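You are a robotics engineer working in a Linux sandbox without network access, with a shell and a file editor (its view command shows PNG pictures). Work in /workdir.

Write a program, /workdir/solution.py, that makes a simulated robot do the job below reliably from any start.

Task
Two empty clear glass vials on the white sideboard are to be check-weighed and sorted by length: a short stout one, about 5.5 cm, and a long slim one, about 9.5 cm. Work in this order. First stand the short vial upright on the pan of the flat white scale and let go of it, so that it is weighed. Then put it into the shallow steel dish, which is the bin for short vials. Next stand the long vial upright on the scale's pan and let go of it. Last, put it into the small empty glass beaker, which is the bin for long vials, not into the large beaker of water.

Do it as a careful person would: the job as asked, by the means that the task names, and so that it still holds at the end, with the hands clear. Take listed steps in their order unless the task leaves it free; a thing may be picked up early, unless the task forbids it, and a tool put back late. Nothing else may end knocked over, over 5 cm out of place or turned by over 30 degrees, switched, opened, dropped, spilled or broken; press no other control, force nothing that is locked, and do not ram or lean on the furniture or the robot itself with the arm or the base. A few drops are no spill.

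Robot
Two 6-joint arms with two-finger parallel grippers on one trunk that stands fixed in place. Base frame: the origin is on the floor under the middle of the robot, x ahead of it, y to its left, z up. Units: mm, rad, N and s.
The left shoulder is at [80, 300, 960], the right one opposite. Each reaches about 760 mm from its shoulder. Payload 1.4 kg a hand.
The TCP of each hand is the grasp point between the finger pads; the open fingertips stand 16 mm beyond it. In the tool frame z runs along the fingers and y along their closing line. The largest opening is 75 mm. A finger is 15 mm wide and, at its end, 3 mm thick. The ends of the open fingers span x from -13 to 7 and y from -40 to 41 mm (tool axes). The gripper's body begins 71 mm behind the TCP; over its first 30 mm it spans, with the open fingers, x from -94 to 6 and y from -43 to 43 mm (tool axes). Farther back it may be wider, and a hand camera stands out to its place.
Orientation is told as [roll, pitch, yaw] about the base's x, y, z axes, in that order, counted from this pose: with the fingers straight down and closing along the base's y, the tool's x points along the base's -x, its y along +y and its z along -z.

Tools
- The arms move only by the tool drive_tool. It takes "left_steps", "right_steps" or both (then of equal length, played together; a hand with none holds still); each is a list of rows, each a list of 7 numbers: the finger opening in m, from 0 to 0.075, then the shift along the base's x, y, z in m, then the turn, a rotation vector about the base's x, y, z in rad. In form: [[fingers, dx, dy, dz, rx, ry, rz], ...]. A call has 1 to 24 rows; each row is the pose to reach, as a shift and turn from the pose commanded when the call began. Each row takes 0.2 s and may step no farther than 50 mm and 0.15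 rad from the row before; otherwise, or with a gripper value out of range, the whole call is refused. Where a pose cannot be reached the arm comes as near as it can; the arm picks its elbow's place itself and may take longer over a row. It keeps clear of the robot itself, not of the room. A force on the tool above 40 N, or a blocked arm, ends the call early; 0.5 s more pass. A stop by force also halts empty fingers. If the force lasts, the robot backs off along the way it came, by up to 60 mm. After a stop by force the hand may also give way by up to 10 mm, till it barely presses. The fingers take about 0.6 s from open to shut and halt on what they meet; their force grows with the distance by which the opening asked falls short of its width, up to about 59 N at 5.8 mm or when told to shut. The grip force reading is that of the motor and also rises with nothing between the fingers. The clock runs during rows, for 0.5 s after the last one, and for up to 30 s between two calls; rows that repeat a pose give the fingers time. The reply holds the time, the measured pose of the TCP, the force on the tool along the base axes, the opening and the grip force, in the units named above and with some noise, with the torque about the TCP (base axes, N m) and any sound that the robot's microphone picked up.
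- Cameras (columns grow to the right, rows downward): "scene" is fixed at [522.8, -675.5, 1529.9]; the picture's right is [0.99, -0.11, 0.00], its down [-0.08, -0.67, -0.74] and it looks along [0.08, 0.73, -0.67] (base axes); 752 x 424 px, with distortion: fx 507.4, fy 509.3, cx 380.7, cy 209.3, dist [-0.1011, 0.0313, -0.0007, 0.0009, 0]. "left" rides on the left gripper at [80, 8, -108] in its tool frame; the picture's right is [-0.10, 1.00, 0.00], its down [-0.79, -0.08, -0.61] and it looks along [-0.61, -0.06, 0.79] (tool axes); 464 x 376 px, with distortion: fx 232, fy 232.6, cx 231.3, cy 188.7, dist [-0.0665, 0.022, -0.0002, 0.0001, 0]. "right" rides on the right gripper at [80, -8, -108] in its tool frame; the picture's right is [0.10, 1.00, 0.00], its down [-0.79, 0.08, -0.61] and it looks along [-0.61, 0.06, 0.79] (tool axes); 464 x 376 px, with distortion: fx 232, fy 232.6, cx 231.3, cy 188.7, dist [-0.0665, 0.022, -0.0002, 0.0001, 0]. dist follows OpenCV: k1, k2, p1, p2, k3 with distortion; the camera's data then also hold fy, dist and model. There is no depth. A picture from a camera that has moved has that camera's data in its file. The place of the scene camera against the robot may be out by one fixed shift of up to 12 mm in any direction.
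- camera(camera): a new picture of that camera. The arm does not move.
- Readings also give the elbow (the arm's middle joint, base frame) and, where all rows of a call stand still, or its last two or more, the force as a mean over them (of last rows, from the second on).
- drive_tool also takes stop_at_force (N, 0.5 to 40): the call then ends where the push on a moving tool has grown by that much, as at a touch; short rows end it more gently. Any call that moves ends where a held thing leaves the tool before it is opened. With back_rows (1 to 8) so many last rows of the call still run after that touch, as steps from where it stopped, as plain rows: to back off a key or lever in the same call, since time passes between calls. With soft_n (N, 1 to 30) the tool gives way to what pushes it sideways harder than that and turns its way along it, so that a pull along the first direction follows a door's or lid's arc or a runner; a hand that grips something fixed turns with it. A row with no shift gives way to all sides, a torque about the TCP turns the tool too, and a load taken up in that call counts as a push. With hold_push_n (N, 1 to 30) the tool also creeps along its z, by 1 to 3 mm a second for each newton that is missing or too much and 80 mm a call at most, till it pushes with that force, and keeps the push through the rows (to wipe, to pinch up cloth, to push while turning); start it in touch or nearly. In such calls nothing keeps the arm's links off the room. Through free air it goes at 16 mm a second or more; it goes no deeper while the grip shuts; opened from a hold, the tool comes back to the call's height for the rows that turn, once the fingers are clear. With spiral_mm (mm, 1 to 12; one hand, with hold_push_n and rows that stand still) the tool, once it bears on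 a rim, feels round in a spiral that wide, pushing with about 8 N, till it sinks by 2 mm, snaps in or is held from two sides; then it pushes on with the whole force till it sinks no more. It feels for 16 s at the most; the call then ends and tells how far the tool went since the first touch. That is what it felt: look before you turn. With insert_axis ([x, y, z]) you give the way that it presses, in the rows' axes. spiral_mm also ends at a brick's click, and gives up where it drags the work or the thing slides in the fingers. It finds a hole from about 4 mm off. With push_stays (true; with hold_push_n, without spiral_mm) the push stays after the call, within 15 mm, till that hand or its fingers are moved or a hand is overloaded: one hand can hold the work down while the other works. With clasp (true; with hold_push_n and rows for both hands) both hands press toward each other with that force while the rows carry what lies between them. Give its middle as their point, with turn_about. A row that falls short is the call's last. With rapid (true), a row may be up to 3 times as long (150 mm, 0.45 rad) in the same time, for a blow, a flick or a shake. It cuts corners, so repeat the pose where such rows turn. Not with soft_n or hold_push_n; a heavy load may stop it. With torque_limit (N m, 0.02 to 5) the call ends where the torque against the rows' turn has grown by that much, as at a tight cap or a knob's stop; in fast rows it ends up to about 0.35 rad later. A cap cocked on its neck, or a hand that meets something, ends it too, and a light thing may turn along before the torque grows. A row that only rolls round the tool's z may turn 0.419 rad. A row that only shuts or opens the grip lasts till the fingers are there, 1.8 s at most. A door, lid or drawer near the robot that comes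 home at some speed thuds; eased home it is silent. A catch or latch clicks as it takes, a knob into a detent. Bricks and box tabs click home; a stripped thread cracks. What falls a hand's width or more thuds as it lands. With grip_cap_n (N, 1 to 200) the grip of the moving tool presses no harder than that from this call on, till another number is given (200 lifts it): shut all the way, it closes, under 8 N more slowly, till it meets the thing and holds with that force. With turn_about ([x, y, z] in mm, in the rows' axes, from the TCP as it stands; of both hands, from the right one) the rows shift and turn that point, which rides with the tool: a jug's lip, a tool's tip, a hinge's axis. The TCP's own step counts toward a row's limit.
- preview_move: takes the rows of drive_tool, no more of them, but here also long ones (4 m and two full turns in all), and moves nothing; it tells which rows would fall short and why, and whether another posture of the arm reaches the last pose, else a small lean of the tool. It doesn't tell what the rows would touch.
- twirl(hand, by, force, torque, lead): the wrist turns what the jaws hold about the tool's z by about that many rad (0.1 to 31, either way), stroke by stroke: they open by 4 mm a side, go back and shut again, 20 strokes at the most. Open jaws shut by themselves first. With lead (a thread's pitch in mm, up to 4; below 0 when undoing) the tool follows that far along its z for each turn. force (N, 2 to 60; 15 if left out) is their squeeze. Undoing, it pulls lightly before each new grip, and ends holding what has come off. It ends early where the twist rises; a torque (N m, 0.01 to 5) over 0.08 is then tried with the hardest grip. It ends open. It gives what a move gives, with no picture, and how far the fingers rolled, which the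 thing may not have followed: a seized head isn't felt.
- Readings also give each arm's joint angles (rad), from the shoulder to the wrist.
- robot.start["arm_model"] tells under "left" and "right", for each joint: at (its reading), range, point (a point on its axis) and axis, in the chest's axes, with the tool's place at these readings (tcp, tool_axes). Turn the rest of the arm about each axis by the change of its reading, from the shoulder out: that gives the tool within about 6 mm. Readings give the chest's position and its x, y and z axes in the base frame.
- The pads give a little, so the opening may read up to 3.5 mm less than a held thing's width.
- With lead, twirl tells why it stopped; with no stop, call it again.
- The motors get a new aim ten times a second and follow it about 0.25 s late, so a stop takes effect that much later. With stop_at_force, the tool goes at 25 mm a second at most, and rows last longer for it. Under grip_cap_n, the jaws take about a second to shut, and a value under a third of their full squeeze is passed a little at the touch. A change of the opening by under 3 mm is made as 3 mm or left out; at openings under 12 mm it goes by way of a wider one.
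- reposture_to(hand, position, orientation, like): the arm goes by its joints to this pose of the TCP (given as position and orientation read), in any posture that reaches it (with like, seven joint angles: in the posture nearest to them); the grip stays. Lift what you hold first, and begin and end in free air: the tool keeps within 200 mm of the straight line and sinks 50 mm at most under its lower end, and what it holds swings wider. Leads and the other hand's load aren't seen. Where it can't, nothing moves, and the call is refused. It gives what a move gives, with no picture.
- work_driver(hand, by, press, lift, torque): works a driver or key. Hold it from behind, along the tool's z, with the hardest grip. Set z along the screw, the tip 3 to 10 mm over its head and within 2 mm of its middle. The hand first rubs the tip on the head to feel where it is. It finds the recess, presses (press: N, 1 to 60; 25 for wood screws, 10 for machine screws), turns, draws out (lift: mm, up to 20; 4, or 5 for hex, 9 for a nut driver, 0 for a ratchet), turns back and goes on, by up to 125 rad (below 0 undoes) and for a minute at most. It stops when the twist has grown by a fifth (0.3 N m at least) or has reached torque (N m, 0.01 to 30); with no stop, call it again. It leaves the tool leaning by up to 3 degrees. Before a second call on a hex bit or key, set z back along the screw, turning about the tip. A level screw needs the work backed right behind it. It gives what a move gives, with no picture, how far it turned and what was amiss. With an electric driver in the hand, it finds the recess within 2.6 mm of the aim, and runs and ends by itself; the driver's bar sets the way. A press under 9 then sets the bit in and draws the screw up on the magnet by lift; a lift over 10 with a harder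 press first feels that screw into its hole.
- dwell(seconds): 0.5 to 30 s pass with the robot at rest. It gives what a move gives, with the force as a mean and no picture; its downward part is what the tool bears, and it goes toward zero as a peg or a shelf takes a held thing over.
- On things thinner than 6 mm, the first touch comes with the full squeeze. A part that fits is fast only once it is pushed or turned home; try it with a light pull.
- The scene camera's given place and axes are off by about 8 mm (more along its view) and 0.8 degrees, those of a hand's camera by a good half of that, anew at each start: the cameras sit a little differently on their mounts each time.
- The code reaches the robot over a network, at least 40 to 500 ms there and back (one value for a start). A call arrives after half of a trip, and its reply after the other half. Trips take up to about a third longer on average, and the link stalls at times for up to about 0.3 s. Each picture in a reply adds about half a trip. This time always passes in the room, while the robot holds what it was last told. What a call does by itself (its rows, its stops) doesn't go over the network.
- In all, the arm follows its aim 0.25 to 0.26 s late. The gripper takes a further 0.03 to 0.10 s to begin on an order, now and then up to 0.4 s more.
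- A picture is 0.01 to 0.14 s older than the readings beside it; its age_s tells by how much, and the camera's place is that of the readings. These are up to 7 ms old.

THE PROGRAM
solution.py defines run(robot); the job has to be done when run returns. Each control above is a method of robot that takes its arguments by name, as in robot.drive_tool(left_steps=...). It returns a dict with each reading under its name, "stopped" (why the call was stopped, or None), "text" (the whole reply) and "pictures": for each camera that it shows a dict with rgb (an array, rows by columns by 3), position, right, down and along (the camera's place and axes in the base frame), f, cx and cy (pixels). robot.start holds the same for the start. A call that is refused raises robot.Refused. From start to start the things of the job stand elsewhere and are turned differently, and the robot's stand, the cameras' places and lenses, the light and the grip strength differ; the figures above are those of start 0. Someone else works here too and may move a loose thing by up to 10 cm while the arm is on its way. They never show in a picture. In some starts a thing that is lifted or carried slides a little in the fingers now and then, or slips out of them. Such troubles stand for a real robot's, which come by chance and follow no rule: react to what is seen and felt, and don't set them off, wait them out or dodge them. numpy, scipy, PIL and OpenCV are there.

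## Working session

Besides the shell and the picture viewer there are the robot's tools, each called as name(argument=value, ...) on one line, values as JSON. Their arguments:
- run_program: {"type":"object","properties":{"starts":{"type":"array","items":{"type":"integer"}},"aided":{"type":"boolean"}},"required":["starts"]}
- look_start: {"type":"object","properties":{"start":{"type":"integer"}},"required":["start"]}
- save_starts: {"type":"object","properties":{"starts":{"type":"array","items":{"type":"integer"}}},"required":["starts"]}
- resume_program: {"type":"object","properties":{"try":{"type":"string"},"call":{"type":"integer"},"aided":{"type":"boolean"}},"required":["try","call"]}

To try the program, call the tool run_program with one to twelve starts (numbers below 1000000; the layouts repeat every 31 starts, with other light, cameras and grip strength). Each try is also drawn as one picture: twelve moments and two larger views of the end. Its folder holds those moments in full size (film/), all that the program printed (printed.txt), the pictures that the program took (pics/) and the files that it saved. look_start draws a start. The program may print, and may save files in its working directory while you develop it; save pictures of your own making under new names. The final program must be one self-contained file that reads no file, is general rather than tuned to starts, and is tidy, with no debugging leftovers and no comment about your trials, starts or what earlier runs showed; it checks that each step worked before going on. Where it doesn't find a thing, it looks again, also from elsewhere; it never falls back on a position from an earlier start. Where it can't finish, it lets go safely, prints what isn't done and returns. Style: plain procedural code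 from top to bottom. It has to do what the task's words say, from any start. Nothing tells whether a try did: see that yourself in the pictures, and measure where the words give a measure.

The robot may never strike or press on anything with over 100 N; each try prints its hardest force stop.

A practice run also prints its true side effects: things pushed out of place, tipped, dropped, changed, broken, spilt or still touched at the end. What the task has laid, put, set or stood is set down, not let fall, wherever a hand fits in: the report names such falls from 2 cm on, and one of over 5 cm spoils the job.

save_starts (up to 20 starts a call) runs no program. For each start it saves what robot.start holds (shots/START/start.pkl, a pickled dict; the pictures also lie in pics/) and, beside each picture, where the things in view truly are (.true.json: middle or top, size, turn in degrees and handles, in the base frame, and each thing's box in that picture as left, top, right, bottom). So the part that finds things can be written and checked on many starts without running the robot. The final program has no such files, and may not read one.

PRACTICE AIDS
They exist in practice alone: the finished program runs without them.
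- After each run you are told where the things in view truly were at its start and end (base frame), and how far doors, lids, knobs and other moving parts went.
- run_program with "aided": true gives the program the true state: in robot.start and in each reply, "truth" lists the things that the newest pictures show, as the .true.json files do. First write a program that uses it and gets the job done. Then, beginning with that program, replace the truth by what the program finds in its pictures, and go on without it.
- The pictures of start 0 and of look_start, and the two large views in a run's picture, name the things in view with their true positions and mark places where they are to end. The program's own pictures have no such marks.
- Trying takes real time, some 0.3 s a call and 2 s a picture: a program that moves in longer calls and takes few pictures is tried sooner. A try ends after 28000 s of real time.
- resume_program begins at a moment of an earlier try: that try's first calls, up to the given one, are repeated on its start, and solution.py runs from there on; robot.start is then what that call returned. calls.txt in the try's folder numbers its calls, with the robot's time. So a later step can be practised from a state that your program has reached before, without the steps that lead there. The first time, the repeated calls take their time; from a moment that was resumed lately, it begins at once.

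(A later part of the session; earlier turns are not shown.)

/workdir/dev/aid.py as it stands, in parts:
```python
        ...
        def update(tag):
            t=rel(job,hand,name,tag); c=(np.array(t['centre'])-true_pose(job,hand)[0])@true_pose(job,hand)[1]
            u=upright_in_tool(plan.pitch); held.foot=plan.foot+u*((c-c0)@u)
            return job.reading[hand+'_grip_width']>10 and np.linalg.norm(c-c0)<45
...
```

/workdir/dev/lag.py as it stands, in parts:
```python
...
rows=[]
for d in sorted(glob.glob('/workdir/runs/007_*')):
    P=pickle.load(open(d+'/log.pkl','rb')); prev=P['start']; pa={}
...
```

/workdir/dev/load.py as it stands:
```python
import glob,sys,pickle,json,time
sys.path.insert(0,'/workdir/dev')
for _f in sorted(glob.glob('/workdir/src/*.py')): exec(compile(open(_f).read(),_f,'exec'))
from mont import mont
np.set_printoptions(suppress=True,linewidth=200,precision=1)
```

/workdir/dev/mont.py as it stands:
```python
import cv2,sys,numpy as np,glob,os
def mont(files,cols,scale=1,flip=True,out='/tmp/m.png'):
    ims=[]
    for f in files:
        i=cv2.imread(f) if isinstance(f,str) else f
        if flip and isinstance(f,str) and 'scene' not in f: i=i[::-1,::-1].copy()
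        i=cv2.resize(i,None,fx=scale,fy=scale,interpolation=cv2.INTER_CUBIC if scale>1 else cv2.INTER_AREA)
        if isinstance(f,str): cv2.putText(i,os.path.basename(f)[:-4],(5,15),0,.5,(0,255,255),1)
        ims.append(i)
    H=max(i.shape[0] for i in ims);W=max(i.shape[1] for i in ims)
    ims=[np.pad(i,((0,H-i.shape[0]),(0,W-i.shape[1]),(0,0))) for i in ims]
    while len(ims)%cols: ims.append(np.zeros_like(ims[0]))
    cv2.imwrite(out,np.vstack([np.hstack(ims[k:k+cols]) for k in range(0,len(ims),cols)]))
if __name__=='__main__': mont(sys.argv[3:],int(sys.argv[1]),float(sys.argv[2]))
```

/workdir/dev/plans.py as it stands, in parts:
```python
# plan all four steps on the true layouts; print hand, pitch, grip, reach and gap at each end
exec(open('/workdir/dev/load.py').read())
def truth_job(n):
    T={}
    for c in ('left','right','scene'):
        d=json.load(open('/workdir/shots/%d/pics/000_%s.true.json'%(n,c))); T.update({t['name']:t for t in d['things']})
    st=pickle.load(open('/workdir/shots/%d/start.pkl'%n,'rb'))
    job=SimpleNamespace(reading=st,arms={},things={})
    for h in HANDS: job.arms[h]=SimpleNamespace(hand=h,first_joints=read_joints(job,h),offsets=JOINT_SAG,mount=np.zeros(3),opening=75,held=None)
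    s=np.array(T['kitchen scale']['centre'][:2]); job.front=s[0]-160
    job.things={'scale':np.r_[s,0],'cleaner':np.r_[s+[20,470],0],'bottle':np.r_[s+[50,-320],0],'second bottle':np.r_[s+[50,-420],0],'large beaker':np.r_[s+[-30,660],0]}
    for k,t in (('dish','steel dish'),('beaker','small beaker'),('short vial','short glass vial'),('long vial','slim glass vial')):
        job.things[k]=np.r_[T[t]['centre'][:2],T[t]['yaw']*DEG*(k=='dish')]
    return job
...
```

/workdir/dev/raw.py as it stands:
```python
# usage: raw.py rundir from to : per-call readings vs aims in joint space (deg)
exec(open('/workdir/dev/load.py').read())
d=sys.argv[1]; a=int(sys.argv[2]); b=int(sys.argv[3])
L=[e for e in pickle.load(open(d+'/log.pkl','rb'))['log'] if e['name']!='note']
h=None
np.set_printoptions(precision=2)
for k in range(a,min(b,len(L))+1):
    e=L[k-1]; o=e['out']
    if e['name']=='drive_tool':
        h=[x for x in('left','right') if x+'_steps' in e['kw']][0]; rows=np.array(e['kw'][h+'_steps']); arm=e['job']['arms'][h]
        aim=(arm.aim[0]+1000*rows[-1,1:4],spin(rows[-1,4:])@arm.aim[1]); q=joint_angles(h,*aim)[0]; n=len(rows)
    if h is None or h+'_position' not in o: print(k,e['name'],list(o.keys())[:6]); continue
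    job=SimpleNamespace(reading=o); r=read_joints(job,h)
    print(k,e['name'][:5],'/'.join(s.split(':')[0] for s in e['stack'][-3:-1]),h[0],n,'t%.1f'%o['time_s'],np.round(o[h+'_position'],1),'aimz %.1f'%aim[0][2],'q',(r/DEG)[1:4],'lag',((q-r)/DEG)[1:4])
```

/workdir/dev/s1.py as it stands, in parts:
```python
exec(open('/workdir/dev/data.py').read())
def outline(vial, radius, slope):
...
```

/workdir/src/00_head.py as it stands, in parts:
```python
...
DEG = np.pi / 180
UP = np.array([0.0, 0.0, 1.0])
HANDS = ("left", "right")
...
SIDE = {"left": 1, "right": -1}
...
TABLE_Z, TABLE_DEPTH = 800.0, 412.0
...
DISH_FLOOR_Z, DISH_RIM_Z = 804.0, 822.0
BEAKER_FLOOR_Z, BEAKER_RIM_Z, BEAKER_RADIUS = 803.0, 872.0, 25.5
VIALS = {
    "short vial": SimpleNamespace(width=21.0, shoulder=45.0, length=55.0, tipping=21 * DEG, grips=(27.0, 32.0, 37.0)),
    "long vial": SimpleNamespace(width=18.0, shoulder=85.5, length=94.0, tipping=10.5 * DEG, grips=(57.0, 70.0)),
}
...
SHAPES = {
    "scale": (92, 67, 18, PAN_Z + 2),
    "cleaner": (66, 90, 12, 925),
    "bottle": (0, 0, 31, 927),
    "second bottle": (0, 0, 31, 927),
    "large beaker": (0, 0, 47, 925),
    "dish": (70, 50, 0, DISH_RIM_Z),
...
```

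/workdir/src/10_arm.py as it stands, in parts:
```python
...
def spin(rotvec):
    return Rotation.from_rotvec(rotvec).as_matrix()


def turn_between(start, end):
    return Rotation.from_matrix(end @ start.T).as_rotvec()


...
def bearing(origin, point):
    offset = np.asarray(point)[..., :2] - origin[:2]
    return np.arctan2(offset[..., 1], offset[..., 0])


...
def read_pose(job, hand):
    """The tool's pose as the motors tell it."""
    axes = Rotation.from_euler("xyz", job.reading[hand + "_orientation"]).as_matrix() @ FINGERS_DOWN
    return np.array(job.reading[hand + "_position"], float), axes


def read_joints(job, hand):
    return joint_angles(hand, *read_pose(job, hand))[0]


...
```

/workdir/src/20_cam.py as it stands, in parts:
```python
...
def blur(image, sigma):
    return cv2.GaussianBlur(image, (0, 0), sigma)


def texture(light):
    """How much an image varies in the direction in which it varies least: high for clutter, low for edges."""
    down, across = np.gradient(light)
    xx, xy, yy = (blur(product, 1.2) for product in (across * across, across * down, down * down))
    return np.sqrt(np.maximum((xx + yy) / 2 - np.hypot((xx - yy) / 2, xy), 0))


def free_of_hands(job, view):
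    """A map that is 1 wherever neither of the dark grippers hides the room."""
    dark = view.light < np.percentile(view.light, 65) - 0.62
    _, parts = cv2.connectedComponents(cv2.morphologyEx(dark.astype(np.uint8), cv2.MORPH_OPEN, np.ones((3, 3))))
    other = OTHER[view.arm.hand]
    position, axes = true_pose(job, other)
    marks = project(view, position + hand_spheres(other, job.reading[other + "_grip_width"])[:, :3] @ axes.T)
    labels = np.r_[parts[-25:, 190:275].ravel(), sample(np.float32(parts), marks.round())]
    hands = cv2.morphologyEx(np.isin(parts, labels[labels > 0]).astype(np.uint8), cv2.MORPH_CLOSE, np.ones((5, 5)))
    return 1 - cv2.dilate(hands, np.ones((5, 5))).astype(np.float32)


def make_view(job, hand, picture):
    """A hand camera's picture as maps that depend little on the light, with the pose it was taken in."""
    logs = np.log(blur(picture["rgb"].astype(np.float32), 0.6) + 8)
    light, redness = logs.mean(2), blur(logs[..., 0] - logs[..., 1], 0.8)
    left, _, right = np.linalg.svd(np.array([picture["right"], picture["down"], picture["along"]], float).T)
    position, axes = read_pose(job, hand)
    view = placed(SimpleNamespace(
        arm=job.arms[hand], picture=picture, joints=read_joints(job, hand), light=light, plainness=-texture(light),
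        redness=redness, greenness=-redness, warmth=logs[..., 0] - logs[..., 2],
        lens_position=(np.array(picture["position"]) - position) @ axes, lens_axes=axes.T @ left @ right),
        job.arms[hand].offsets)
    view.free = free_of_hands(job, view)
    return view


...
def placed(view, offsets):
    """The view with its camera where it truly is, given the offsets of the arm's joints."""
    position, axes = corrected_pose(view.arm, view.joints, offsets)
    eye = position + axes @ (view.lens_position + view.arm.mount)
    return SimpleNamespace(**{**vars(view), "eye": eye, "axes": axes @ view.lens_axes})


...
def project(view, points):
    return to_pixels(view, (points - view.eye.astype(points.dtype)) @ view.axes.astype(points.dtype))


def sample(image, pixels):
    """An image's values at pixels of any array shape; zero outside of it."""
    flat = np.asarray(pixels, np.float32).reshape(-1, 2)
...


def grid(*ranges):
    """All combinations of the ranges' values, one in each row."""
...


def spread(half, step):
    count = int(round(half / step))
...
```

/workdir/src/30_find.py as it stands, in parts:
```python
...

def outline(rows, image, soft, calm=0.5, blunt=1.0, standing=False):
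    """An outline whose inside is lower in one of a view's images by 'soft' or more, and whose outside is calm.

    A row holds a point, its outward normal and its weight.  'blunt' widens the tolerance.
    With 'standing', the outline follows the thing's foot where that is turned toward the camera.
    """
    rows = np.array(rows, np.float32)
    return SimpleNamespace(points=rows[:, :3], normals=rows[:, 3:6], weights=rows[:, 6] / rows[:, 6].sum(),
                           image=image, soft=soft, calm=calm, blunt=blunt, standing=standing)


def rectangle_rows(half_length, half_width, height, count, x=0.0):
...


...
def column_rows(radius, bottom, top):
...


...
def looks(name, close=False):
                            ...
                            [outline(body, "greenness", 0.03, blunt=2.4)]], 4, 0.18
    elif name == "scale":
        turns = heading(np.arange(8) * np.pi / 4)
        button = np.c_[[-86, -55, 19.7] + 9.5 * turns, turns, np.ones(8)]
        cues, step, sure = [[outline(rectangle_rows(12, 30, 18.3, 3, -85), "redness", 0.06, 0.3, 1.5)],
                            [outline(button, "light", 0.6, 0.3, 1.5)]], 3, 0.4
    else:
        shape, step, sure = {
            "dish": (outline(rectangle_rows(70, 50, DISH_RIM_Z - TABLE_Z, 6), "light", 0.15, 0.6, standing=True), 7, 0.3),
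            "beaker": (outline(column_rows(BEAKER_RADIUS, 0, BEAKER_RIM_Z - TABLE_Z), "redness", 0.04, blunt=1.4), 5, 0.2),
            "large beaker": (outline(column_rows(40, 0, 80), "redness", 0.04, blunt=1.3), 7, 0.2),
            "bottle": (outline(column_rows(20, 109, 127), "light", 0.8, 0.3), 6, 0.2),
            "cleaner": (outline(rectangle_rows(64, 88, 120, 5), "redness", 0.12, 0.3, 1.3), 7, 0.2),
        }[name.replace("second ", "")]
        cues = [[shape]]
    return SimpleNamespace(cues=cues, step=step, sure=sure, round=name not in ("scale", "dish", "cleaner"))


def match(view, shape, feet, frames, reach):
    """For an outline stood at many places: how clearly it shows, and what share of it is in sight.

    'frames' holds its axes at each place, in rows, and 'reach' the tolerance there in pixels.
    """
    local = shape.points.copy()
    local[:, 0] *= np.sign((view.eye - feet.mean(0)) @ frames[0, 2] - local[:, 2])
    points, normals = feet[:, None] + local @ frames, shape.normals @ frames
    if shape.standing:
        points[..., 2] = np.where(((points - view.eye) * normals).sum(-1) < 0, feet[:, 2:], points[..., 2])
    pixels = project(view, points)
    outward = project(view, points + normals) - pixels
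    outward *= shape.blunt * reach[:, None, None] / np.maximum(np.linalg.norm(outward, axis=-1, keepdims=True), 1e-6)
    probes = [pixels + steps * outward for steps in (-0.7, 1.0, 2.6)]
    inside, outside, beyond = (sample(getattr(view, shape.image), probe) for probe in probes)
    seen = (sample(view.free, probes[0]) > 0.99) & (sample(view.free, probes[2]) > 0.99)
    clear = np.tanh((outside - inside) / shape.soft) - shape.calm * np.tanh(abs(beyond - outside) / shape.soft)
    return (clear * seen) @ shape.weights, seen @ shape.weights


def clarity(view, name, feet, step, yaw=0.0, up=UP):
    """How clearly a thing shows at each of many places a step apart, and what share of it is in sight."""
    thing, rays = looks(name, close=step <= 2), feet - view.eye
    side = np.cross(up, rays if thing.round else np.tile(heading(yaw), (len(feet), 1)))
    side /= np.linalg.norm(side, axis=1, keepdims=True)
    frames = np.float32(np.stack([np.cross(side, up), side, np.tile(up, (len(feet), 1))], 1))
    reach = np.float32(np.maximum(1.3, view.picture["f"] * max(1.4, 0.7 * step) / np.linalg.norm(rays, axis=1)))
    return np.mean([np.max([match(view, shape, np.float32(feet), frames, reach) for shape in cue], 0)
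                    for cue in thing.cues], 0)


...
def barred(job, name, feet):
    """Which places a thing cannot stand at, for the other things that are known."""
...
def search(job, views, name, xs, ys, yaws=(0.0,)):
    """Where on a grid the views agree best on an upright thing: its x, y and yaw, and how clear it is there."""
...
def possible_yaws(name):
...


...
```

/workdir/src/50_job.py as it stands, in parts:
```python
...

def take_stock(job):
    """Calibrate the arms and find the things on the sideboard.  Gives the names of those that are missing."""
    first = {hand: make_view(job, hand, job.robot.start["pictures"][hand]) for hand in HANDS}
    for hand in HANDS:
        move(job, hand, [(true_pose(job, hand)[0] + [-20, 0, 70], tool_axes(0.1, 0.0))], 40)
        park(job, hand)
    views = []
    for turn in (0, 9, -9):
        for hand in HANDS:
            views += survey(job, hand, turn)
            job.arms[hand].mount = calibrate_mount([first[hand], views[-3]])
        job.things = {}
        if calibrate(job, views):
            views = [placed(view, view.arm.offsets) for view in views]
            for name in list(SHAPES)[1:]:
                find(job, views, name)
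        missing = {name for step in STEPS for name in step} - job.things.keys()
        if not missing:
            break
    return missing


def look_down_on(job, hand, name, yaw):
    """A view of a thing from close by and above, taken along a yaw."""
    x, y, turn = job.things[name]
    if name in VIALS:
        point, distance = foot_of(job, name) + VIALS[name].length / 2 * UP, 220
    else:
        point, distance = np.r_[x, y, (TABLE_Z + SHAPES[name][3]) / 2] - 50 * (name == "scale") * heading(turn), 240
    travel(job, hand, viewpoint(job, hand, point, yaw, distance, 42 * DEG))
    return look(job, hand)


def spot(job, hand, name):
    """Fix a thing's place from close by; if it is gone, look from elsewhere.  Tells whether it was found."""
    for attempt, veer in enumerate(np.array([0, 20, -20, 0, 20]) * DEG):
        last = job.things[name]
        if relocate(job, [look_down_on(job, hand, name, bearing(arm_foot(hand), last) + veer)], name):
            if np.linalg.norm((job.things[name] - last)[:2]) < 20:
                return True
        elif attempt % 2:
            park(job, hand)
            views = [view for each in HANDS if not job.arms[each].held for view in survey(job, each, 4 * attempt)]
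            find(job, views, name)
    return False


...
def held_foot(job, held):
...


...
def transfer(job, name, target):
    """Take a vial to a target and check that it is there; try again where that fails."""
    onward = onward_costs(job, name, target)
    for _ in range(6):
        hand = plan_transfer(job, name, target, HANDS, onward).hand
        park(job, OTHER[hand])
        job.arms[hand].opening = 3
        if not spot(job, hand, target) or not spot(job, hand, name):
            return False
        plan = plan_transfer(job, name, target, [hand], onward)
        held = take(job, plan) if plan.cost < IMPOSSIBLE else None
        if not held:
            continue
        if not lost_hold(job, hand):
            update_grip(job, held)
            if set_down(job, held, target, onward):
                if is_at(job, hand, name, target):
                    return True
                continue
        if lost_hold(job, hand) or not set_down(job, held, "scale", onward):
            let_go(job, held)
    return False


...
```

View /tmp/m.png

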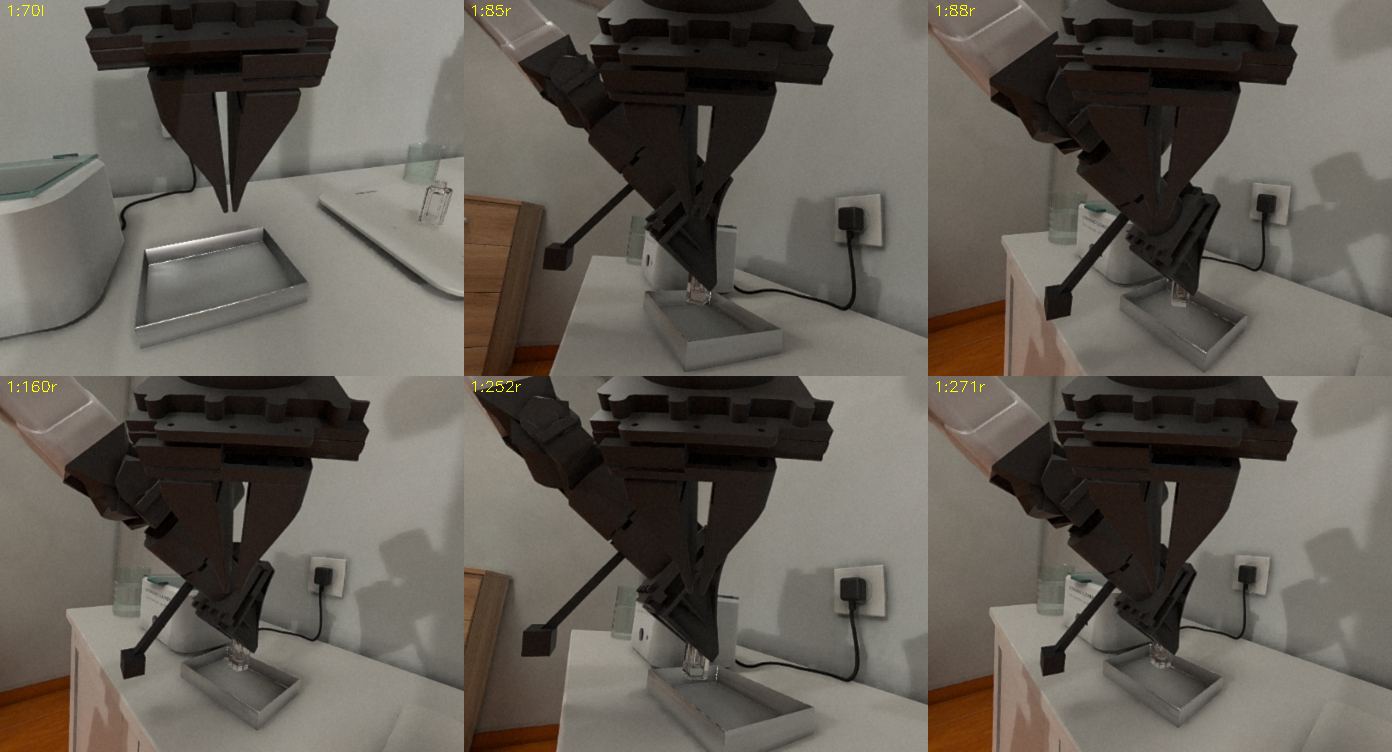

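```bash
cd /workdir; cat > dev/data.py <<'E'
# shots(pattern): every camera call of dbg runs, with calibrated job snapshot, truth and caller chain
exec(open('/workdir/dev/load.py').read())
import copy,os
TN={'short vial':'short glass vial','long vial':'slim glass vial','dish':'steel dish','beaker':'small beaker','scale':'kitchen scale','large beaker':'large beaker','cleaner':'ultrasonic cleaner'}
def shots(*patterns):
  for pattern in patterns:
    for d in sorted(glob.glob('/workdir/runs/'+pattern)):
        P=pickle.load(open(d+'/log.pkl','rb')); T={t['name']:t for t in P['start'].get('truth') or []}; reading=P['start']; k=0
        L=P['log']; cal=[e['job'] for e in L if e['name']=='note' and e['fn']=='calibrate'][-1]
        stock=[e['job'] for e in L if e['name']=='note' and e['fn']=='plan_transfer'][0]
        first={}
        for e in L:
            if e['name']!='note':
                for t in e['out'].get('truth') or []: first.setdefault(t['name'],t)
        T={**first,**T}
        for i,e in enumerate(L):
            if e['name']=='note': continue
            k+=1; o=e['out']; T.update({t['name']:t for t in o.get('truth') or []})
            if e['name']!='camera': reading=o; continue
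            fns=[s.split(':')[0] for s in e['stack'][:-1]]
            j=copy.deepcopy(e['job']); job=SimpleNamespace(reading=reading,**j)
            if 'take_stock' in fns:
                job.things=dict(stock['things']); job.front=stock['front']
                for h in HANDS: job.arms[h].offsets=cal['arms'][h].offsets; job.arms[h].mount=cal['arms'][h].mount
            hand=e['kw']['camera']
            nxt=[]
            for x in L[i+1:]:
                if x['name']!='note': break
                nxt.append(x)
            s=SimpleNamespace(run=d.split('/')[-1].replace('_start','_'),k=k,fns=fns,job=job,hand=hand,T=dict(T),notes=nxt,picture=o['pictures'][hand])
            s.view=lambda s=s: make_view(s.job,s.hand,s.picture)
            s.true=lambda n,s=s: np.r_[s.T[TN[n]]['centre'][:2],s.T[TN[n]].get('yaw',0)*DEG]
            held=[a.held for a in job.arms.values() if a.held]; s.held=held[0] if held else None
            yield s
E
cat > /tmp/d1.py <<'E'
exec(open('/workdir/dev/data.py').read())
import collections
S=list(shots('008*','009*')); print(collections.Counter('/'.join(s.fns[-3:]) for s in S))
D=[];cnt=collections.Counter()
for s in S:
    rel=[n for n in s.notes if n['fn']=='relocate' and 'dish' in n['args']]
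    kind=None
    if rel and 'look_down_on' in s.fns: kind='high'+('H' if s.held else '')
    if s.fns[-1]=='hover' and s.held and s.held.name=='short vial' and np.linalg.norm(held_foot(s.job,s.held)[:2]-s.true('dish')[:2])<90: kind='low'
    if kind:
        cnt[s.run,kind]+=1
        if cnt[s.run,kind]<=3: D.append((kind,s))
print(collections.Counter(k for k,_ in D))
for k,s in D: s.job.reading={k:v for k,v in s.job.reading.items() if k!='pictures'}
pickle.dump([(k,s.run,s.k,s.job,s.hand,s.picture,s.true('dish')) for k,s in D],open('/tmp/dish.pkl','wb'))
ims=[]
for k,s in D:
    if cnt[s.run,k]>=0 and k in('high','low'):
        cnt[s.run,k]=-1; v=s.view(); c=project(v,np.r_[s.true('dish')[:2],811.]).astype(int)
        im=np.pad(s.picture['rgb'],((100,100),(130,130),(0,0)))[c[1]+30:c[1]+170,c[0]+20:c[0]+240][::-1,::-1,::-1].copy(); cv2.putText(im,s.run+' '+k,(3,12),0,.4,(0,255,255)); ims.append(im)
mont(ims,6,1.0)
E
python3 /tmp/d1.py
```

```text
Counter({'transfer/spot/look_down_on': 133, 'transfer/take': 112, 'transfer/set_down/hover': 106, 'set_down/hover/update_grip': 100, 'take_stock/survey': 78, 'target_moved/spot/look_down_on': 66, 'transfer/update_grip': 41, 'transfer/set_down': 30, 'transfer/spot/survey': 24, 'transfer/is_at': 19, 'transfer/is_at/look_down_on': 14, 'set_down/hover/update_hold': 6, 'target_moved/spot/survey': 6, 'transfer/update_hold': 4})
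Counter({'high': 27, 'low': 20, 'highH': 13})
```

View /tmp/m.png

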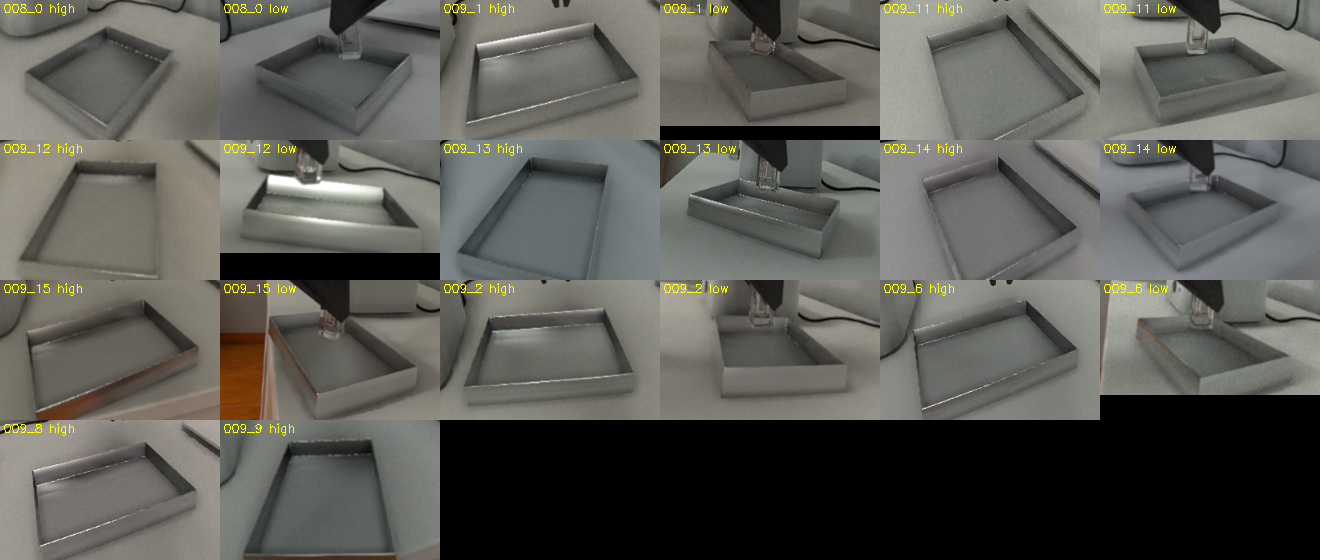

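```bash
cd /workdir; python3 - <<'E'
p='src/20_cam.py'; s=open(p).read()
a=s.index('def texture('); b=s.index('def free_of_hands')
s=s[:a]+'''def grain(light):
    """How plain an image is, edges aside; and its edges as vectors at twice their angle, at most 1 long."""
    down, across = np.gradient(light)
    xx, xy, yy = (blur(product, 1.2) for product in (across * across, across * down, down * down))
    least = np.sqrt(np.maximum((xx + yy) / 2 - np.hypot((xx - yy) / 2, xy), 0))
    return -least, np.array([xx - yy, 2 * xy]) / (xx + yy + 0.02 ** 2)


'''+s[b:]
s=s.replace('''    position, axes = read_pose(job, hand)
    view = placed(SimpleNamespace(
        arm=job.arms[hand], picture=picture, joints=read_joints(job, hand), light=light, plainness=-texture(light),
        redness=redness, greenness=-redness, warmth=logs[..., 0] - logs[..., 2],
''','''    position, axes = read_pose(job, hand)
    plainness, edges = grain(light)
    view = placed(SimpleNamespace(
        arm=job.arms[hand], picture=picture, joints=read_joints(job, hand), light=light, plainness=plainness,
        edges=edges, redness=redness, greenness=-redness, warmth=logs[..., 0] - logs[..., 2],
''')
open(p,'w').write(s)
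p='src/30_find.py'; s=open(p).read()
s=s.replace('''def clarity(view''','''def match_edges(view, shape, feet, frames, reach):
    """The same for an outline of straight, level edges, whichever of their sides is the darker one."""
    points = feet[:, None] + shape.points @ frames
    pixels = project(view, points)
    along = project(view, points + np.cross(frames[:1, 2], shape.normals @ frames[0])) - pixels
    along /= np.maximum(np.linalg.norm(along, axis=-1, keepdims=True), 1e-6)
    across = along[..., ::-1] * [-1, 1] * reach[:, None, None]
    twice = along[..., 1] ** 2 - along[..., 0] ** 2, -2 * along[..., 0] * along[..., 1]
    clear = np.max([sum(sample(part, pixels + steps * across) * share for part, share in zip(view.edges, twice))
                    for steps in (-0.5, 0, 0.5)], 0)
    seen = sample(view.free, pixels) > 0.99
    return (clear * seen) @ shape.weights, seen @ shape.weights


def clarity(view''')
s=s.replace('''    return np.mean([np.max([match(view, shape, np.float32(feet), frames, reach) for shape in cue], 0)
                    for cue in thing.cues], 0)''','''    return np.mean([np.max([(match_edges if shape.image == "edges" else match)(view, shape, np.float32(feet), frames, reach)
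                            for shape in cue], 0) for cue in thing.cues], 0)''')
open(p,'w').write(s)
E
cat > /tmp/d2.py <<'E'
exec(open('/workdir/dev/data.py').read())
D=pickle.load(open('/tmp/dish.pkl','rb'))
V=[(k,run,n,job,make_view(job,h,pic),t) for k,run,n,job,h,pic,t in D]
_looks=looks
sil=outline(rectangle_rows(70,50,22,6),"light",0.15,0.6,standing=True)
rim=outline(rectangle_rows(70,50,22,6),"edges",0)
foot=outline(rectangle_rows(69,49,2,4),"edges",0)
rimdark=outline(rectangle_rows(70,50,22,6),"light",0.15,0.3)
both=outline(rectangle_rows(70,50,22,6)+rectangle_rows(69,49,2,3),"edges",0)
VAR={'sil':[[sil]],'rim':[[rim]],'both':[[both]],'rim+dark':[[rim],[rimdark]],'both+dark':[[both],[rimdark]],'both+sil':[[both],[sil]]}
for name in sys.argv[1:]:
    cues=VAR[name]
    looks=lambda n,close=False:SimpleNamespace(cues=cues,step=7,sure=0.3,round=False)
    R=[];t0=time.time()
    for k,run,n,job,v,t in V:
        p,sc=search(job,[v],'dish',t[0]+spread(13.5,1.5),t[1]+spread(13.5,1.5),t[2]+spread(6*DEG,2*DEG))
        xs=t[0]+3+spread(125,7); ys=t[1]-2+spread(125,7); feet=grid(xs,ys,[TABLE_Z]); bad=barred(job,'dish',feet); best=(-1,); bt=-1
        for yaw in possible_yaws('dish'):
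            c,seen=clarity(v,'dish',feet,7,yaw); c=np.where(bad,-1,c/(.7*seen+.3))
            near=(np.linalg.norm(feet[:,:2]-p[:2],axis=1)<15)&(abs((yaw-t[2]+np.pi/2)%np.pi-np.pi/2)<15*DEG)
            bt=max(bt,c[near].max(initial=-1)); c[near]=-1
            if c.max()>best[0]: best=(c.max(),feet[c.argmax()],yaw)
        q,fs=search(job,[v],'dish',best[1][0]+spread(6,1.5),best[1][1]+spread(6,1.5),best[2]+spread(4*DEG,2*DEG))
        if np.linalg.norm(q[:2]-p[:2])<12: fs=0
        R.append((k,sc,np.linalg.norm(p[:2]-t[:2]),fs,bt-best[0]))
    for kind in('high','highH','low'):
        r=np.array([x[1:] for x in R if x[0]==kind])
        print(name.ljust(10),kind.ljust(5),'true min %.2f med %.2f | err med %.1f max %.1f | false med %.2f max %.2f | margin min %.2f | coarse margin min %.2f neg %d'%(r[:,0].min(),np.median(r[:,0]),np.median(r[:,1]),r[:,1].max(),np.median(r[:,2]),r[:,2].max(),(r[:,0]-r[:,2]).min(),r[:,3].min(),(r[:,3]<0).sum()))
    print('%.1fs each'%((time.time()-t0)/len(V)))
E
(python3 /tmp/d2.py sil rim both > /tmp/o1 &  python3 /tmp/d2.py rim+dark both+dark both+sil > /tmp/o2; wait); cat /tmp/o1 /tmp/o2
```

```text
sil        high  true min 0.21 med 0.53 | err med 4.7 max 9.1 | false med 0.33 max 0.51 | margin min -0.19 | coarse margin min -0.15 neg 1
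sil        highH true min 0.25 med 0.37 | err med 4.2 max 15.4 | false med 0.32 max 0.38 | margin min -0.06 | coarse margin min -0.13 neg 3
sil        low   true min 0.13 med 0.22 | err med 9.6 max 16.2 | false med 0.29 max 0.45 | margin min -0.28 | coarse margin min -0.57 neg 13
0.1s each
rim        high  true min 0.26 med 0.88 | err med 2.1 max 13.8 | false med 0.65 max 0.88 | margin min -0.31 | coarse margin min -0.11 neg 1
rim        highH true min 0.69 med 0.77 | err med 3.4 max 13.8 | false med 0.67 max 0.76 | margin min 0.01 | coarse margin min 0.01 neg 0
rim        low   true min 0.72 med 0.83 | err med 3.8 max 9.1 | false med 0.71 max 0.77 | margin min -0.01 | coarse margin min -0.03 neg 3
0.1s each
both       high  true min 0.42 med 0.79 | err med 2.1 max 14.2 | false med 0.00 max 0.77 | margin min -0.09 | coarse margin min -0.03 neg 1
both       highH true min 0.59 med 0.67 | err med 4.5 max 7.5 | false med 0.44 max 0.63 | margin min 0.05 | coarse margin min 0.09 neg 0
both       low   true min 0.64 med 0.73 | err med 4.7 max 9.1 | false med 0.56 max 0.64 | margin min 0.10 | coarse margin min 0.07 neg 0
0.2s each
rim+dark   high  true min 0.19 med 0.72 | err med 3.4 max 13.8 | false med 0.59 max 0.78 | margin min -0.33 | coarse margin min -0.16 neg 8
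rim+dark   highH true min 0.47 med 0.54 | err med 4.2 max 10.6 | false med 0.52 max 0.60 | margin min -0.07 | coarse margin min -0.12 neg 8
rim+dark   low   true min 0.50 med 0.59 | err med 4.7 max 8.7 | false med 0.51 max 0.65 | margin min -0.03 | coarse margin min -0.17 neg 8
0.2s each
both+dark  high  true min 0.29 med 0.68 | err med 3.4 max 12.4 | false med 0.51 max 0.67 | margin min -0.17 | coarse margin min -0.16 neg 7
both+dark  highH true min 0.43 med 0.51 | err med 4.5 max 7.5 | false med 0.45 max 0.51 | margin min -0.03 | coarse margin min -0.04 neg 7
both+dark  low   true min 0.45 med 0.55 | err med 6.0 max 8.7 | false med 0.45 max 0.56 | margin min -0.00 | coarse margin min -0.17 neg 8
0.3s each
both+sil   high  true min 0.30 med 0.62 | err med 4.5 max 13.8 | false med 0.45 max 0.58 | margin min -0.11 | coarse margin min -0.08 neg 1
both+sil   highH true min 0.40 med 0.48 | err med 3.0 max 14.8 | false med 0.29 max 0.45 | margin min 0.03 | coarse margin min -0.05 neg 1
both+sil   low   true min 0.35 med 0.44 | err med 4.5 max 9.6 | false med 0.38 max 0.52 | margin min -0.08 | coarse margin min -0.16 neg 9
0.2s each
```

```bash
cd /workdir; cat > /tmp/d3.py <<'E'
exec(open('/tmp/d2.py').read().split('for name in sys.argv')[0])
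looks=lambda n,close=False:SimpleNamespace(cues=VAR['both'],step=7,sure=0.3,round=False)
ims=[]
for k,run,n,job,v,t in V:
    p,sc=search(job,[v],'dish',t[0]+spread(13.5,1.5),t[1]+spread(13.5,1.5),t[2]+spread(6*DEG,2*DEG))
    if sc<0.62 or np.linalg.norm(p[:2]-t[:2])>7.6:
        print(k,run,n,round(sc,2),p-t); im=v.picture['rgb'][...,::-1].copy()
        for z in (802,822):
            c=np.r_[t[:2],z]+np.array([[70,50,0],[70,-50,0],[-70,-50,0],[-70,50,0]])@spin(t[2]*UP).T
            cv2.polylines(im,[project(v,c).astype(np.int32)],True,(0,255,0))
        ims.append(im[::-1,::-1])
mont(ims[:8],4,0.7)
E
python3 /tmp/d3.py
```

```text
low 009_2 61 0.79 [-1.5  7.5  0. ]
highH 009_2 66 0.59 [ 3.  0. -0.]
low 009_2 81 0.79 [-1.5  9.   0. ]
high 009_8 74 0.42 [-13.5   4.5   0. ]
```

View /tmp/m.png

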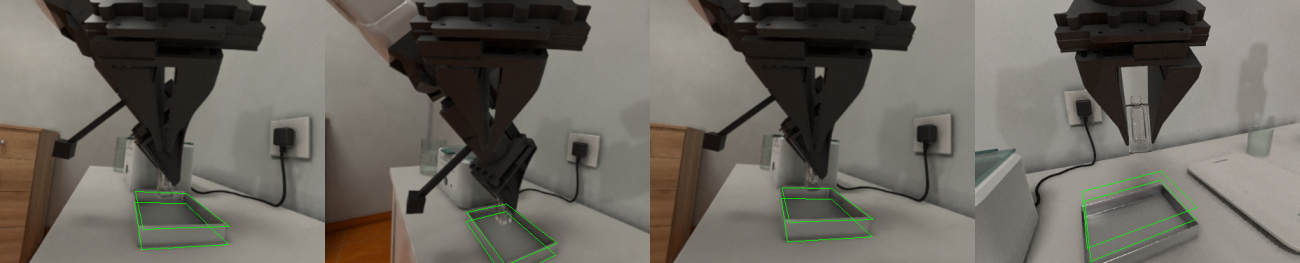

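```bash
cd /workdir; python3 dev/raw.py runs/009_start8 72 80 | cut -c1-140; python3 - <<'E'
exec(open('/workdir/dev/data.py').read())
for s in shots('009_start8'):
    if s.hand=='left' and 60<s.k<90:
        v=s.view(); print(s.k,v.lens_position,s.picture.get('age_s'),turn_between(v.lens_axes,np.eye(3))/DEG)
# how far pictures' stated lens place deviates from the usual (arm moved after the last reading)
dev=[]
for s in shots('009_start1[1-5]'):
    p,R=read_pose(s.job,s.hand); dev.append(np.linalg.norm((np.array(s.picture['position'])-p)@R-[80,8*SIDE[s.hand],-108]))
print(np.percentile(dev,[50,90,99,100]))
E
```

```text
72 drive back_off/move l 7 t111.5 [652.6 -79.  862.2] aimz 918.7 q [77.01 25.25 21.  ] lag [-24.4   38.03 -18.18]
73 drive travel/move l 12 t115.3 [580.5 162.5 950.3] aimz 931.3 q [35.16 70.79 35.89] lag [ 1.14  1.57 -0.63]
74 camera ['stopped', 'text', 'taken', 'truth', 'pictures']
75 drive travel/move l 5 t117.5 [540.3 158.8 937.8] aimz 938.4 q [29.89 80.4  36.37] lag [-0.29  0.58 -0.94]
76 camera ['stopped', 'text', 'taken', 'truth', 'pictures']
77 drive travel/move l 9 t120.6 [576.4 179.6 939.7] aimz 931.1 q [36.31 70.21 39.14] lag [ 0.66  0.75 -1.06]
78 camera ['stopped', 'text', 'taken', 'truth', 'pictures']
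79 drive travel/move l 7 t123.2 [573.8 -42.8 974.2] aimz 964.1 q [47.96 49.11 34.46] lag [ 0.73  0.72 -0.97]
80 camera ['stopped', 'text', 'taken', 'truth', 'pictures']
61 [  79.7    7.1 -108. ] 0.07 [ 28.4  31.3 -91.8]
63 [  79.6    7.4 -108.1] 0.089 [ 28.5  31.3 -91.8]
65 [  79.3    7.3 -107.7] 0.095 [ 28.6  31.2 -91.8]
70 [  85.1    6.5 -107.5] 0.089 [ 27.6  30.7 -91.5]
74 [  78.1    7.4 -108.5] 0.08 [ 28.7  31.5 -91.7]
76 [  79.8    7.7 -107.9] 0.084 [ 28.5  31.3 -91.7]
78 [  79.7    7.6 -108.2] 0.095 [ 28.5  31.3 -91.7]
80 [  79.5    7.3 -108. ] 0.094 [ 28.5  31.3 -91.7]
82 [  79.3    7.6 -108.1] 0.069 [ 28.5  31.3 -91.7]
85 [  79.7    7.1 -108. ] 0.096 [ 28.5  31.3 -91.7]
87 [  79.5    7.5 -108.3] 0.066 [ 28.5  31.2 -91.7]
89 [  78.7    7.8 -109.3] 0.09 [ 28.9  31.7 -91.6]
[0.7 1.  1.7 1.9]
```

```bash
cd /workdir; python3 - <<'E'
p='src/30_find.py'; s=open(p).read()
s=s.replace('''            "dish": (outline(rectangle_rows(70, 50, DISH_RIM_Z - TABLE_Z, 6), "light", 0.15, 0.6, standing=True), 7, 0.3),
''','''            "dish": (outline(rectangle_rows(70, 50, DISH_RIM_Z - TABLE_Z, 6) + rectangle_rows(69, 49, 2, 3), "edges"), 7, 0.45),
''')
s=s.replace('def outline(rows, image, soft, calm=0.5, blunt=1.0, standing=False):','def outline(rows, image, soft=None, calm=0.5, blunt=1.0):')
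s=s.replace('''    With 'standing', the outline follows the thing's foot where that is turned toward the camera.
''','')
s=s.replace(", blunt=blunt, standing=standing)",", blunt=blunt)")
s=s.replace('''    if shape.standing:
        points[..., 2] = np.where(((points - view.eye) * normals).sum(-1) < 0, feet[:, 2:], points[..., 2])
''','')
open(p,'w').write(s)
E
cat > /tmp/b1.py <<'E'
exec(open('/workdir/dev/data.py').read())
import collections
D=[];cnt=collections.Counter();ims=[]
for s in shots(*sys.argv[1:]):
    rel=[n for n in s.notes if n['fn']=='relocate' and 'beaker' in n['args']]
    kind=None
    if rel and 'look_down_on' in s.fns: kind='full' if 'is_at' in s.fns else 'high'+('H' if s.held else '')
    if s.fns[-1]=='hover' and s.held and s.held.name=='long vial' and np.linalg.norm(held_foot(s.job,s.held)[:2]-s.true('beaker')[:2])<60: kind='low'
    if kind:
        cnt[s.run,kind]+=1
        if cnt[s.run,kind]<=3: s.job.reading={k:v for k,v in s.job.reading.items() if k!='pictures'}; D.append((kind,s.run,s.k,s.job,s.hand,s.picture,s.true('beaker')))
        if cnt[s.run,kind]==1 and kind!='highH':
            v=s.view(); c=project(v,np.r_[s.true('beaker')[:2],845.]).astype(int)
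            im=np.pad(s.picture['rgb'],((100,100),(130,130),(0,0)))[c[1]+20:c[1]+180,c[0]+60:c[0]+200][::-1,::-1,::-1].copy(); cv2.putText(im,s.run+' '+kind,(3,12),0,.4,(0,255,255)); ims.append(im)
print(collections.Counter(d[0] for d in D)); pickle.dump(D,open('/tmp/beaker.pkl','wb'))
mont(ims[:36],9,1.0)
E
python3 /tmp/b1.py '008*' '009*'
```

```text
Counter({'high': 10, 'low': 9, 'full': 7, 'highH': 3})
```

View /tmp/m.png

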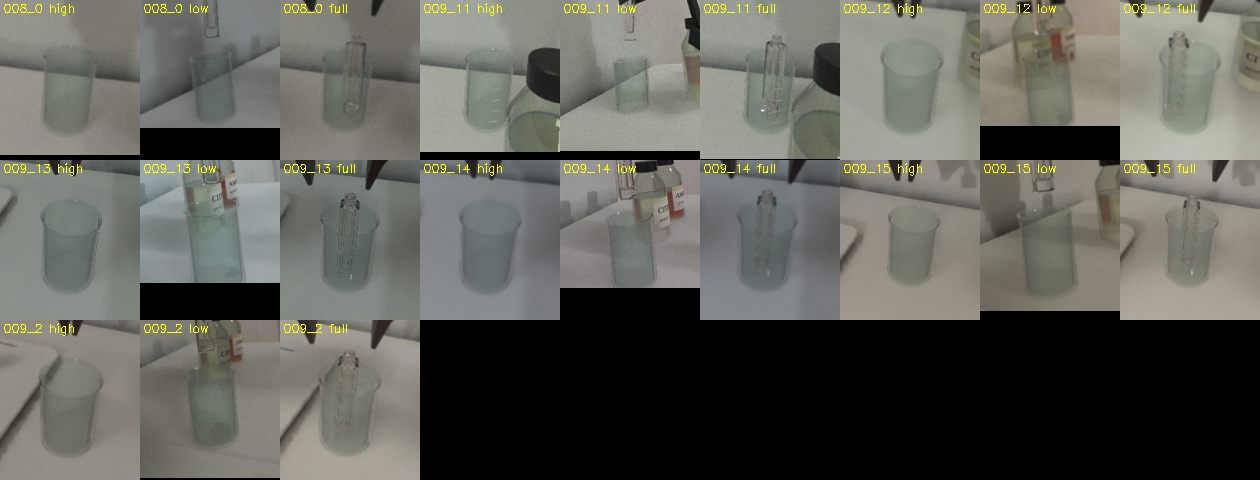

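```bash
cd /workdir; cat > /tmp/b2.py <<'E'
exec(open('/workdir/dev/data.py').read())
D=pickle.load(open('/tmp/beaker.pkl','rb'))
def mk(job,h,pic):
    v=make_view(job,h,pic); logs=np.log(blur(pic['rgb'].astype(np.float32),0.6)+8)
    v.r3=blur(logs[...,0]-.7*logs[...,1]-.3*logs[...,2],0.8); v.r5=blur(logs[...,0]-.5*logs[...,1]-.5*logs[...,2],0.8)
    v.rb=blur(v.redness,1.3); v.r3b=blur(v.r3,1.3)
    v.mx=np.maximum(v.redness-np.median(v.redness[v.free>0]),blur(v.warmth-np.median(v.warmth[v.free>0]),0.8)-0.02)
    return v
V=[(k,run,n,job,mk(job,h,pic),t) for k,run,n,job,h,pic,t in D]
col=column_rows(BEAKER_RADIUS,0,72)
VAR={k:[[outline(col,k,0.04,blunt=1.4)]] for k in('redness','r3','r5','rb','r3b','mx')}
VAR['rb.03']=[[outline(col,'rb',0.03,blunt=2)]]; VAR['r3b.03']=[[outline(col,'r3b',0.03,blunt=2)]]
for name in sys.argv[1:]:
    cues=VAR[name]
    looks=lambda n,close=False:SimpleNamespace(cues=cues,step=5,sure=0.3,round=True)
    R=[]
    for k,run,n,job,v,t in V:
        p,sc=search(job,[v],'beaker',t[0]+spread(13.5,1.5),t[1]+spread(13.5,1.5))
        xs=t[0]+2+spread(125,5); ys=t[1]-2+spread(125,5); feet=grid(xs,ys,[TABLE_Z]); bad=barred(job,'beaker',feet)
        c,seen=clarity(v,'beaker',feet,5); c=np.where(bad,-1,c/(.7*seen+.3))
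        b=bearing(v.eye,t); d=(feet[:,:2]-p[:2])@spin(b*UP)[:2,:2]
        near=(abs(d[:,0])<45)&(abs(d[:,1])<12); bt=c[near].max(); c[near]=-1; f=feet[c.argmax()]
        q,fs=search(job,[v],'beaker',f[0]+spread(3,1.5),f[1]+spread(3,1.5))
        e=(p[:2]-t[:2])@spin(b*UP)[:2,:2]
        R.append((k,sc,abs(e[0]),abs(e[1]),fs,bt-c.max()))
    for kind in('high','highH','low','full'):
        r=np.array([x[1:] for x in R if x[0]==kind])
        if len(r): print(name.ljust(8),kind.ljust(5),'true min %.2f med %.2f | range err %.1f max %.1f aside %.1f max %.1f | false med %.2f max %.2f | margin min %.2f | coarse %.2f'%(r[:,0].min(),np.median(r[:,0]),np.median(r[:,1]),r[:,1].max(),np.median(r[:,2]),r[:,2].max(),np.median(r[:,3]),r[:,3].max(),(r[:,0]-r[:,3]).min(),r[:,4].min()))
E
python3 /tmp/b2.py redness r3 rb r3b mx rb.03 r3b.03 | grep -v -e highH -e full
```

```text
redness  high  true min 0.29 med 0.35 | range err 2.5 max 4.0 aside 1.5 max 3.7 | false med 0.10 max 0.14 | margin min 0.20 | coarse 0.33
redness  low   true min 0.32 med 0.40 | range err 7.4 max 12.8 aside 1.9 max 5.8 | false med 0.25 max 0.42 | margin min -0.06 | coarse -0.02
r3       high  true min 0.25 med 0.31 | range err 2.7 max 4.3 aside 1.5 max 4.9 | false med 0.10 max 0.13 | margin min 0.18 | coarse 0.30
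r3       low   true min 0.33 med 0.37 | range err 8.4 max 13.9 aside 1.9 max 5.6 | false med 0.23 max 0.41 | margin min -0.04 | coarse 0.01
rb       high  true min 0.25 med 0.32 | range err 2.9 max 4.0 aside 1.4 max 3.7 | false med 0.09 max 0.11 | margin min 0.17 | coarse 0.32
rb       low   true min 0.30 med 0.35 | range err 7.4 max 12.7 aside 2.4 max 6.1 | false med 0.22 max 0.40 | margin min -0.09 | coarse -0.07
r3b      high  true min 0.23 med 0.29 | range err 2.9 max 4.3 aside 1.4 max 3.7 | false med 0.09 max 0.11 | margin min 0.15 | coarse 0.29
r3b      low   true min 0.30 med 0.33 | range err 7.4 max 12.7 aside 2.6 max 6.1 | false med 0.20 max 0.42 | margin min -0.10 | coarse -0.05
mx       high  true min 0.28 med 0.34 | range err 1.9 max 4.0 aside 1.5 max 3.7 | false med 0.11 max 0.17 | margin min 0.18 | coarse 0.29
mx       low   true min 0.34 med 0.37 | range err 4.1 max 12.7 aside 2.6 max 5.3 | false med 0.20 max 0.38 | margin min -0.03 | coarse 0.04
rb.03    high  true min 0.46 med 0.55 | range err 1.5 max 3.1 aside 1.4 max 3.4 | false med 0.17 max 0.22 | margin min 0.31 | coarse 0.38
rb.03    low   true min 0.45 med 0.60 | range err 5.4 max 12.8 aside 1.9 max 5.6 | false med 0.35 max 0.49 | margin min 0.00 | coarse -0.02
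r3b.03   high  true min 0.42 med 0.50 | range err 1.5 max 4.3 aside 1.4 max 3.7 | false med 0.15 max 0.20 | margin min 0.29 | coarse 0.34
r3b.03   low   true min 0.43 med 0.57 | range err 5.1 max 12.8 aside 2.4 max 5.8 | false med 0.28 max 0.47 | margin min 0.03 | coarse 0.01
```

```bash
cd /workdir; python3 - <<'E'
p='src/20_cam.py'; s=open(p).read()
s=s.replace("edges=edges, redness=redness, greenness=-redness, warmth=logs[..., 0] - logs[..., 2],\n","edges=edges, redness=redness, greenness=-redness, tint=blur(redness, 1.3), warmth=logs[..., 0] - logs[..., 2],\n")
open(p,'w').write(s)
E
cat > /tmp/s2.py <<'E'
# survey: true vs false peaks for variants
exec(open('/workdir/dev/data.py').read())
import collections,itertools
_looks=looks
def variants(name):
    if name=='beaker':
        col=column_rows(BEAKER_RADIUS,0,72)
        return {'old':[[outline(col,'redness',0.04,blunt=1.4)]],'t1.4':[[outline(col,'tint',0.03,blunt=1.4)]],'t2':[[outline(col,'tint',0.03,blunt=2)]],'r2':[[outline(col,'redness',0.03,blunt=2)]]}
    if name=='large beaker':
        col=column_rows(40,0,80)
        return {'old':[[outline(col,'redness',0.04,blunt=1.3)]],'t1.4':[[outline(col,'tint',0.03,blunt=1.4)]],'t2':[[outline(col,'tint',0.03,blunt=2)]]}
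    return {'now':_looks(name).cues}
R=collections.defaultdict(list)
for run,g in itertools.groupby(shots(*sys.argv[2:]),lambda s:s.run):
    g=[s for s in g if 'take_stock' in s.fns][:6]; views=[s.view() for s in g]; job=g[0].job; sc=g[0].true('scale')
    full=dict(job.things)
    for name in sys.argv[1].split(','):
        order=list(SHAPES); job.things={k:v for k,v in full.items() if order.index(k)<order.index(name)}
        t=sc+[-30,660,0] if name=='large beaker' else g[0].true(name)
        for vn,cues in variants(name).items():
            base=_looks(name); looks=lambda n,close=False:SimpleNamespace(**{**vars(base),'cues':cues})
            xs=job.front+np.arange(0,TABLE_DEPTH-15,base.step); ys=spread(700,base.step)
            p,s1=search(job,views,name,xs[abs(xs-t[0])<22],ys[abs(ys-t[1])<22],possible_yaws(name))
            _b=barred; barred=lambda j,n,f:_b(j,n,f)|(np.linalg.norm(f[:,:2]-t[:2],axis=1)<(60 if name!='dish' else 25))
            q,s2=search(job,views,name,xs,ys,possible_yaws(name)); barred=_b
            R[name,vn].append((s1,s2,np.linalg.norm(p[:2]-t[:2])))
            if s1-s2<0.05 and vn=='now': print(run,name,'%.2f %.2f'%(s1,s2),t[:2],q[:2])
for k,r in R.items():
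    r=np.array(r); print(*k,'true min %.2f med %.2f false med %.2f max %.2f margin min %.2f ratio min %.2f err max %.0f'%(r[:,0].min(),np.median(r[:,0]),np.median(r[:,1]),r[:,1].max(),(r[:,0]-r[:,1]).min(),(r[:,0]/r[:,1]).min(),r[:,2].max()))
E
(python3 /tmp/s2.py "beaker,large beaker" '008*' '009*' > /tmp/o1 & python3 /tmp/s2.py "dish,long vial,short vial" '008*' '009*' > /tmp/o2; wait); cat /tmp/o1 /tmp/o2
```

```text
beaker old true min 0.46 med 0.48 false med 0.16 max 0.21 margin min 0.27 ratio min 2.33 err max 7
beaker t1.4 true min 0.50 med 0.52 false med 0.19 max 0.23 margin min 0.28 ratio min 2.26 err max 7
beaker t2 true min 0.63 med 0.65 false med 0.21 max 0.25 margin min 0.38 ratio min 2.51 err max 7
beaker r2 true min 0.67 med 0.70 false med 0.21 max 0.24 margin min 0.43 ratio min 2.77 err max 7
large beaker old true min 0.14 med 0.23 false med 0.21 max 0.23 margin min -0.07 ratio min 0.68 err max 6
large beaker t1.4 true min 0.18 med 0.27 false med 0.25 max 0.27 margin min -0.06 ratio min 0.73 err max 6
large beaker t2 true min 0.21 med 0.32 false med 0.29 max 0.32 margin min -0.08 ratio min 0.72 err max 6
dish now true min 0.68 med 0.72 false med 0.52 max 0.60 margin min 0.12 ratio min 1.20 err max 7
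long vial now true min 0.31 med 0.52 false med 0.16 max 0.21 margin min 0.13 ratio min 1.70 err max 7
short vial now true min 0.36 med 0.46 false med 0.24 max 0.27 margin min 0.10 ratio min 1.40 err max 4
```

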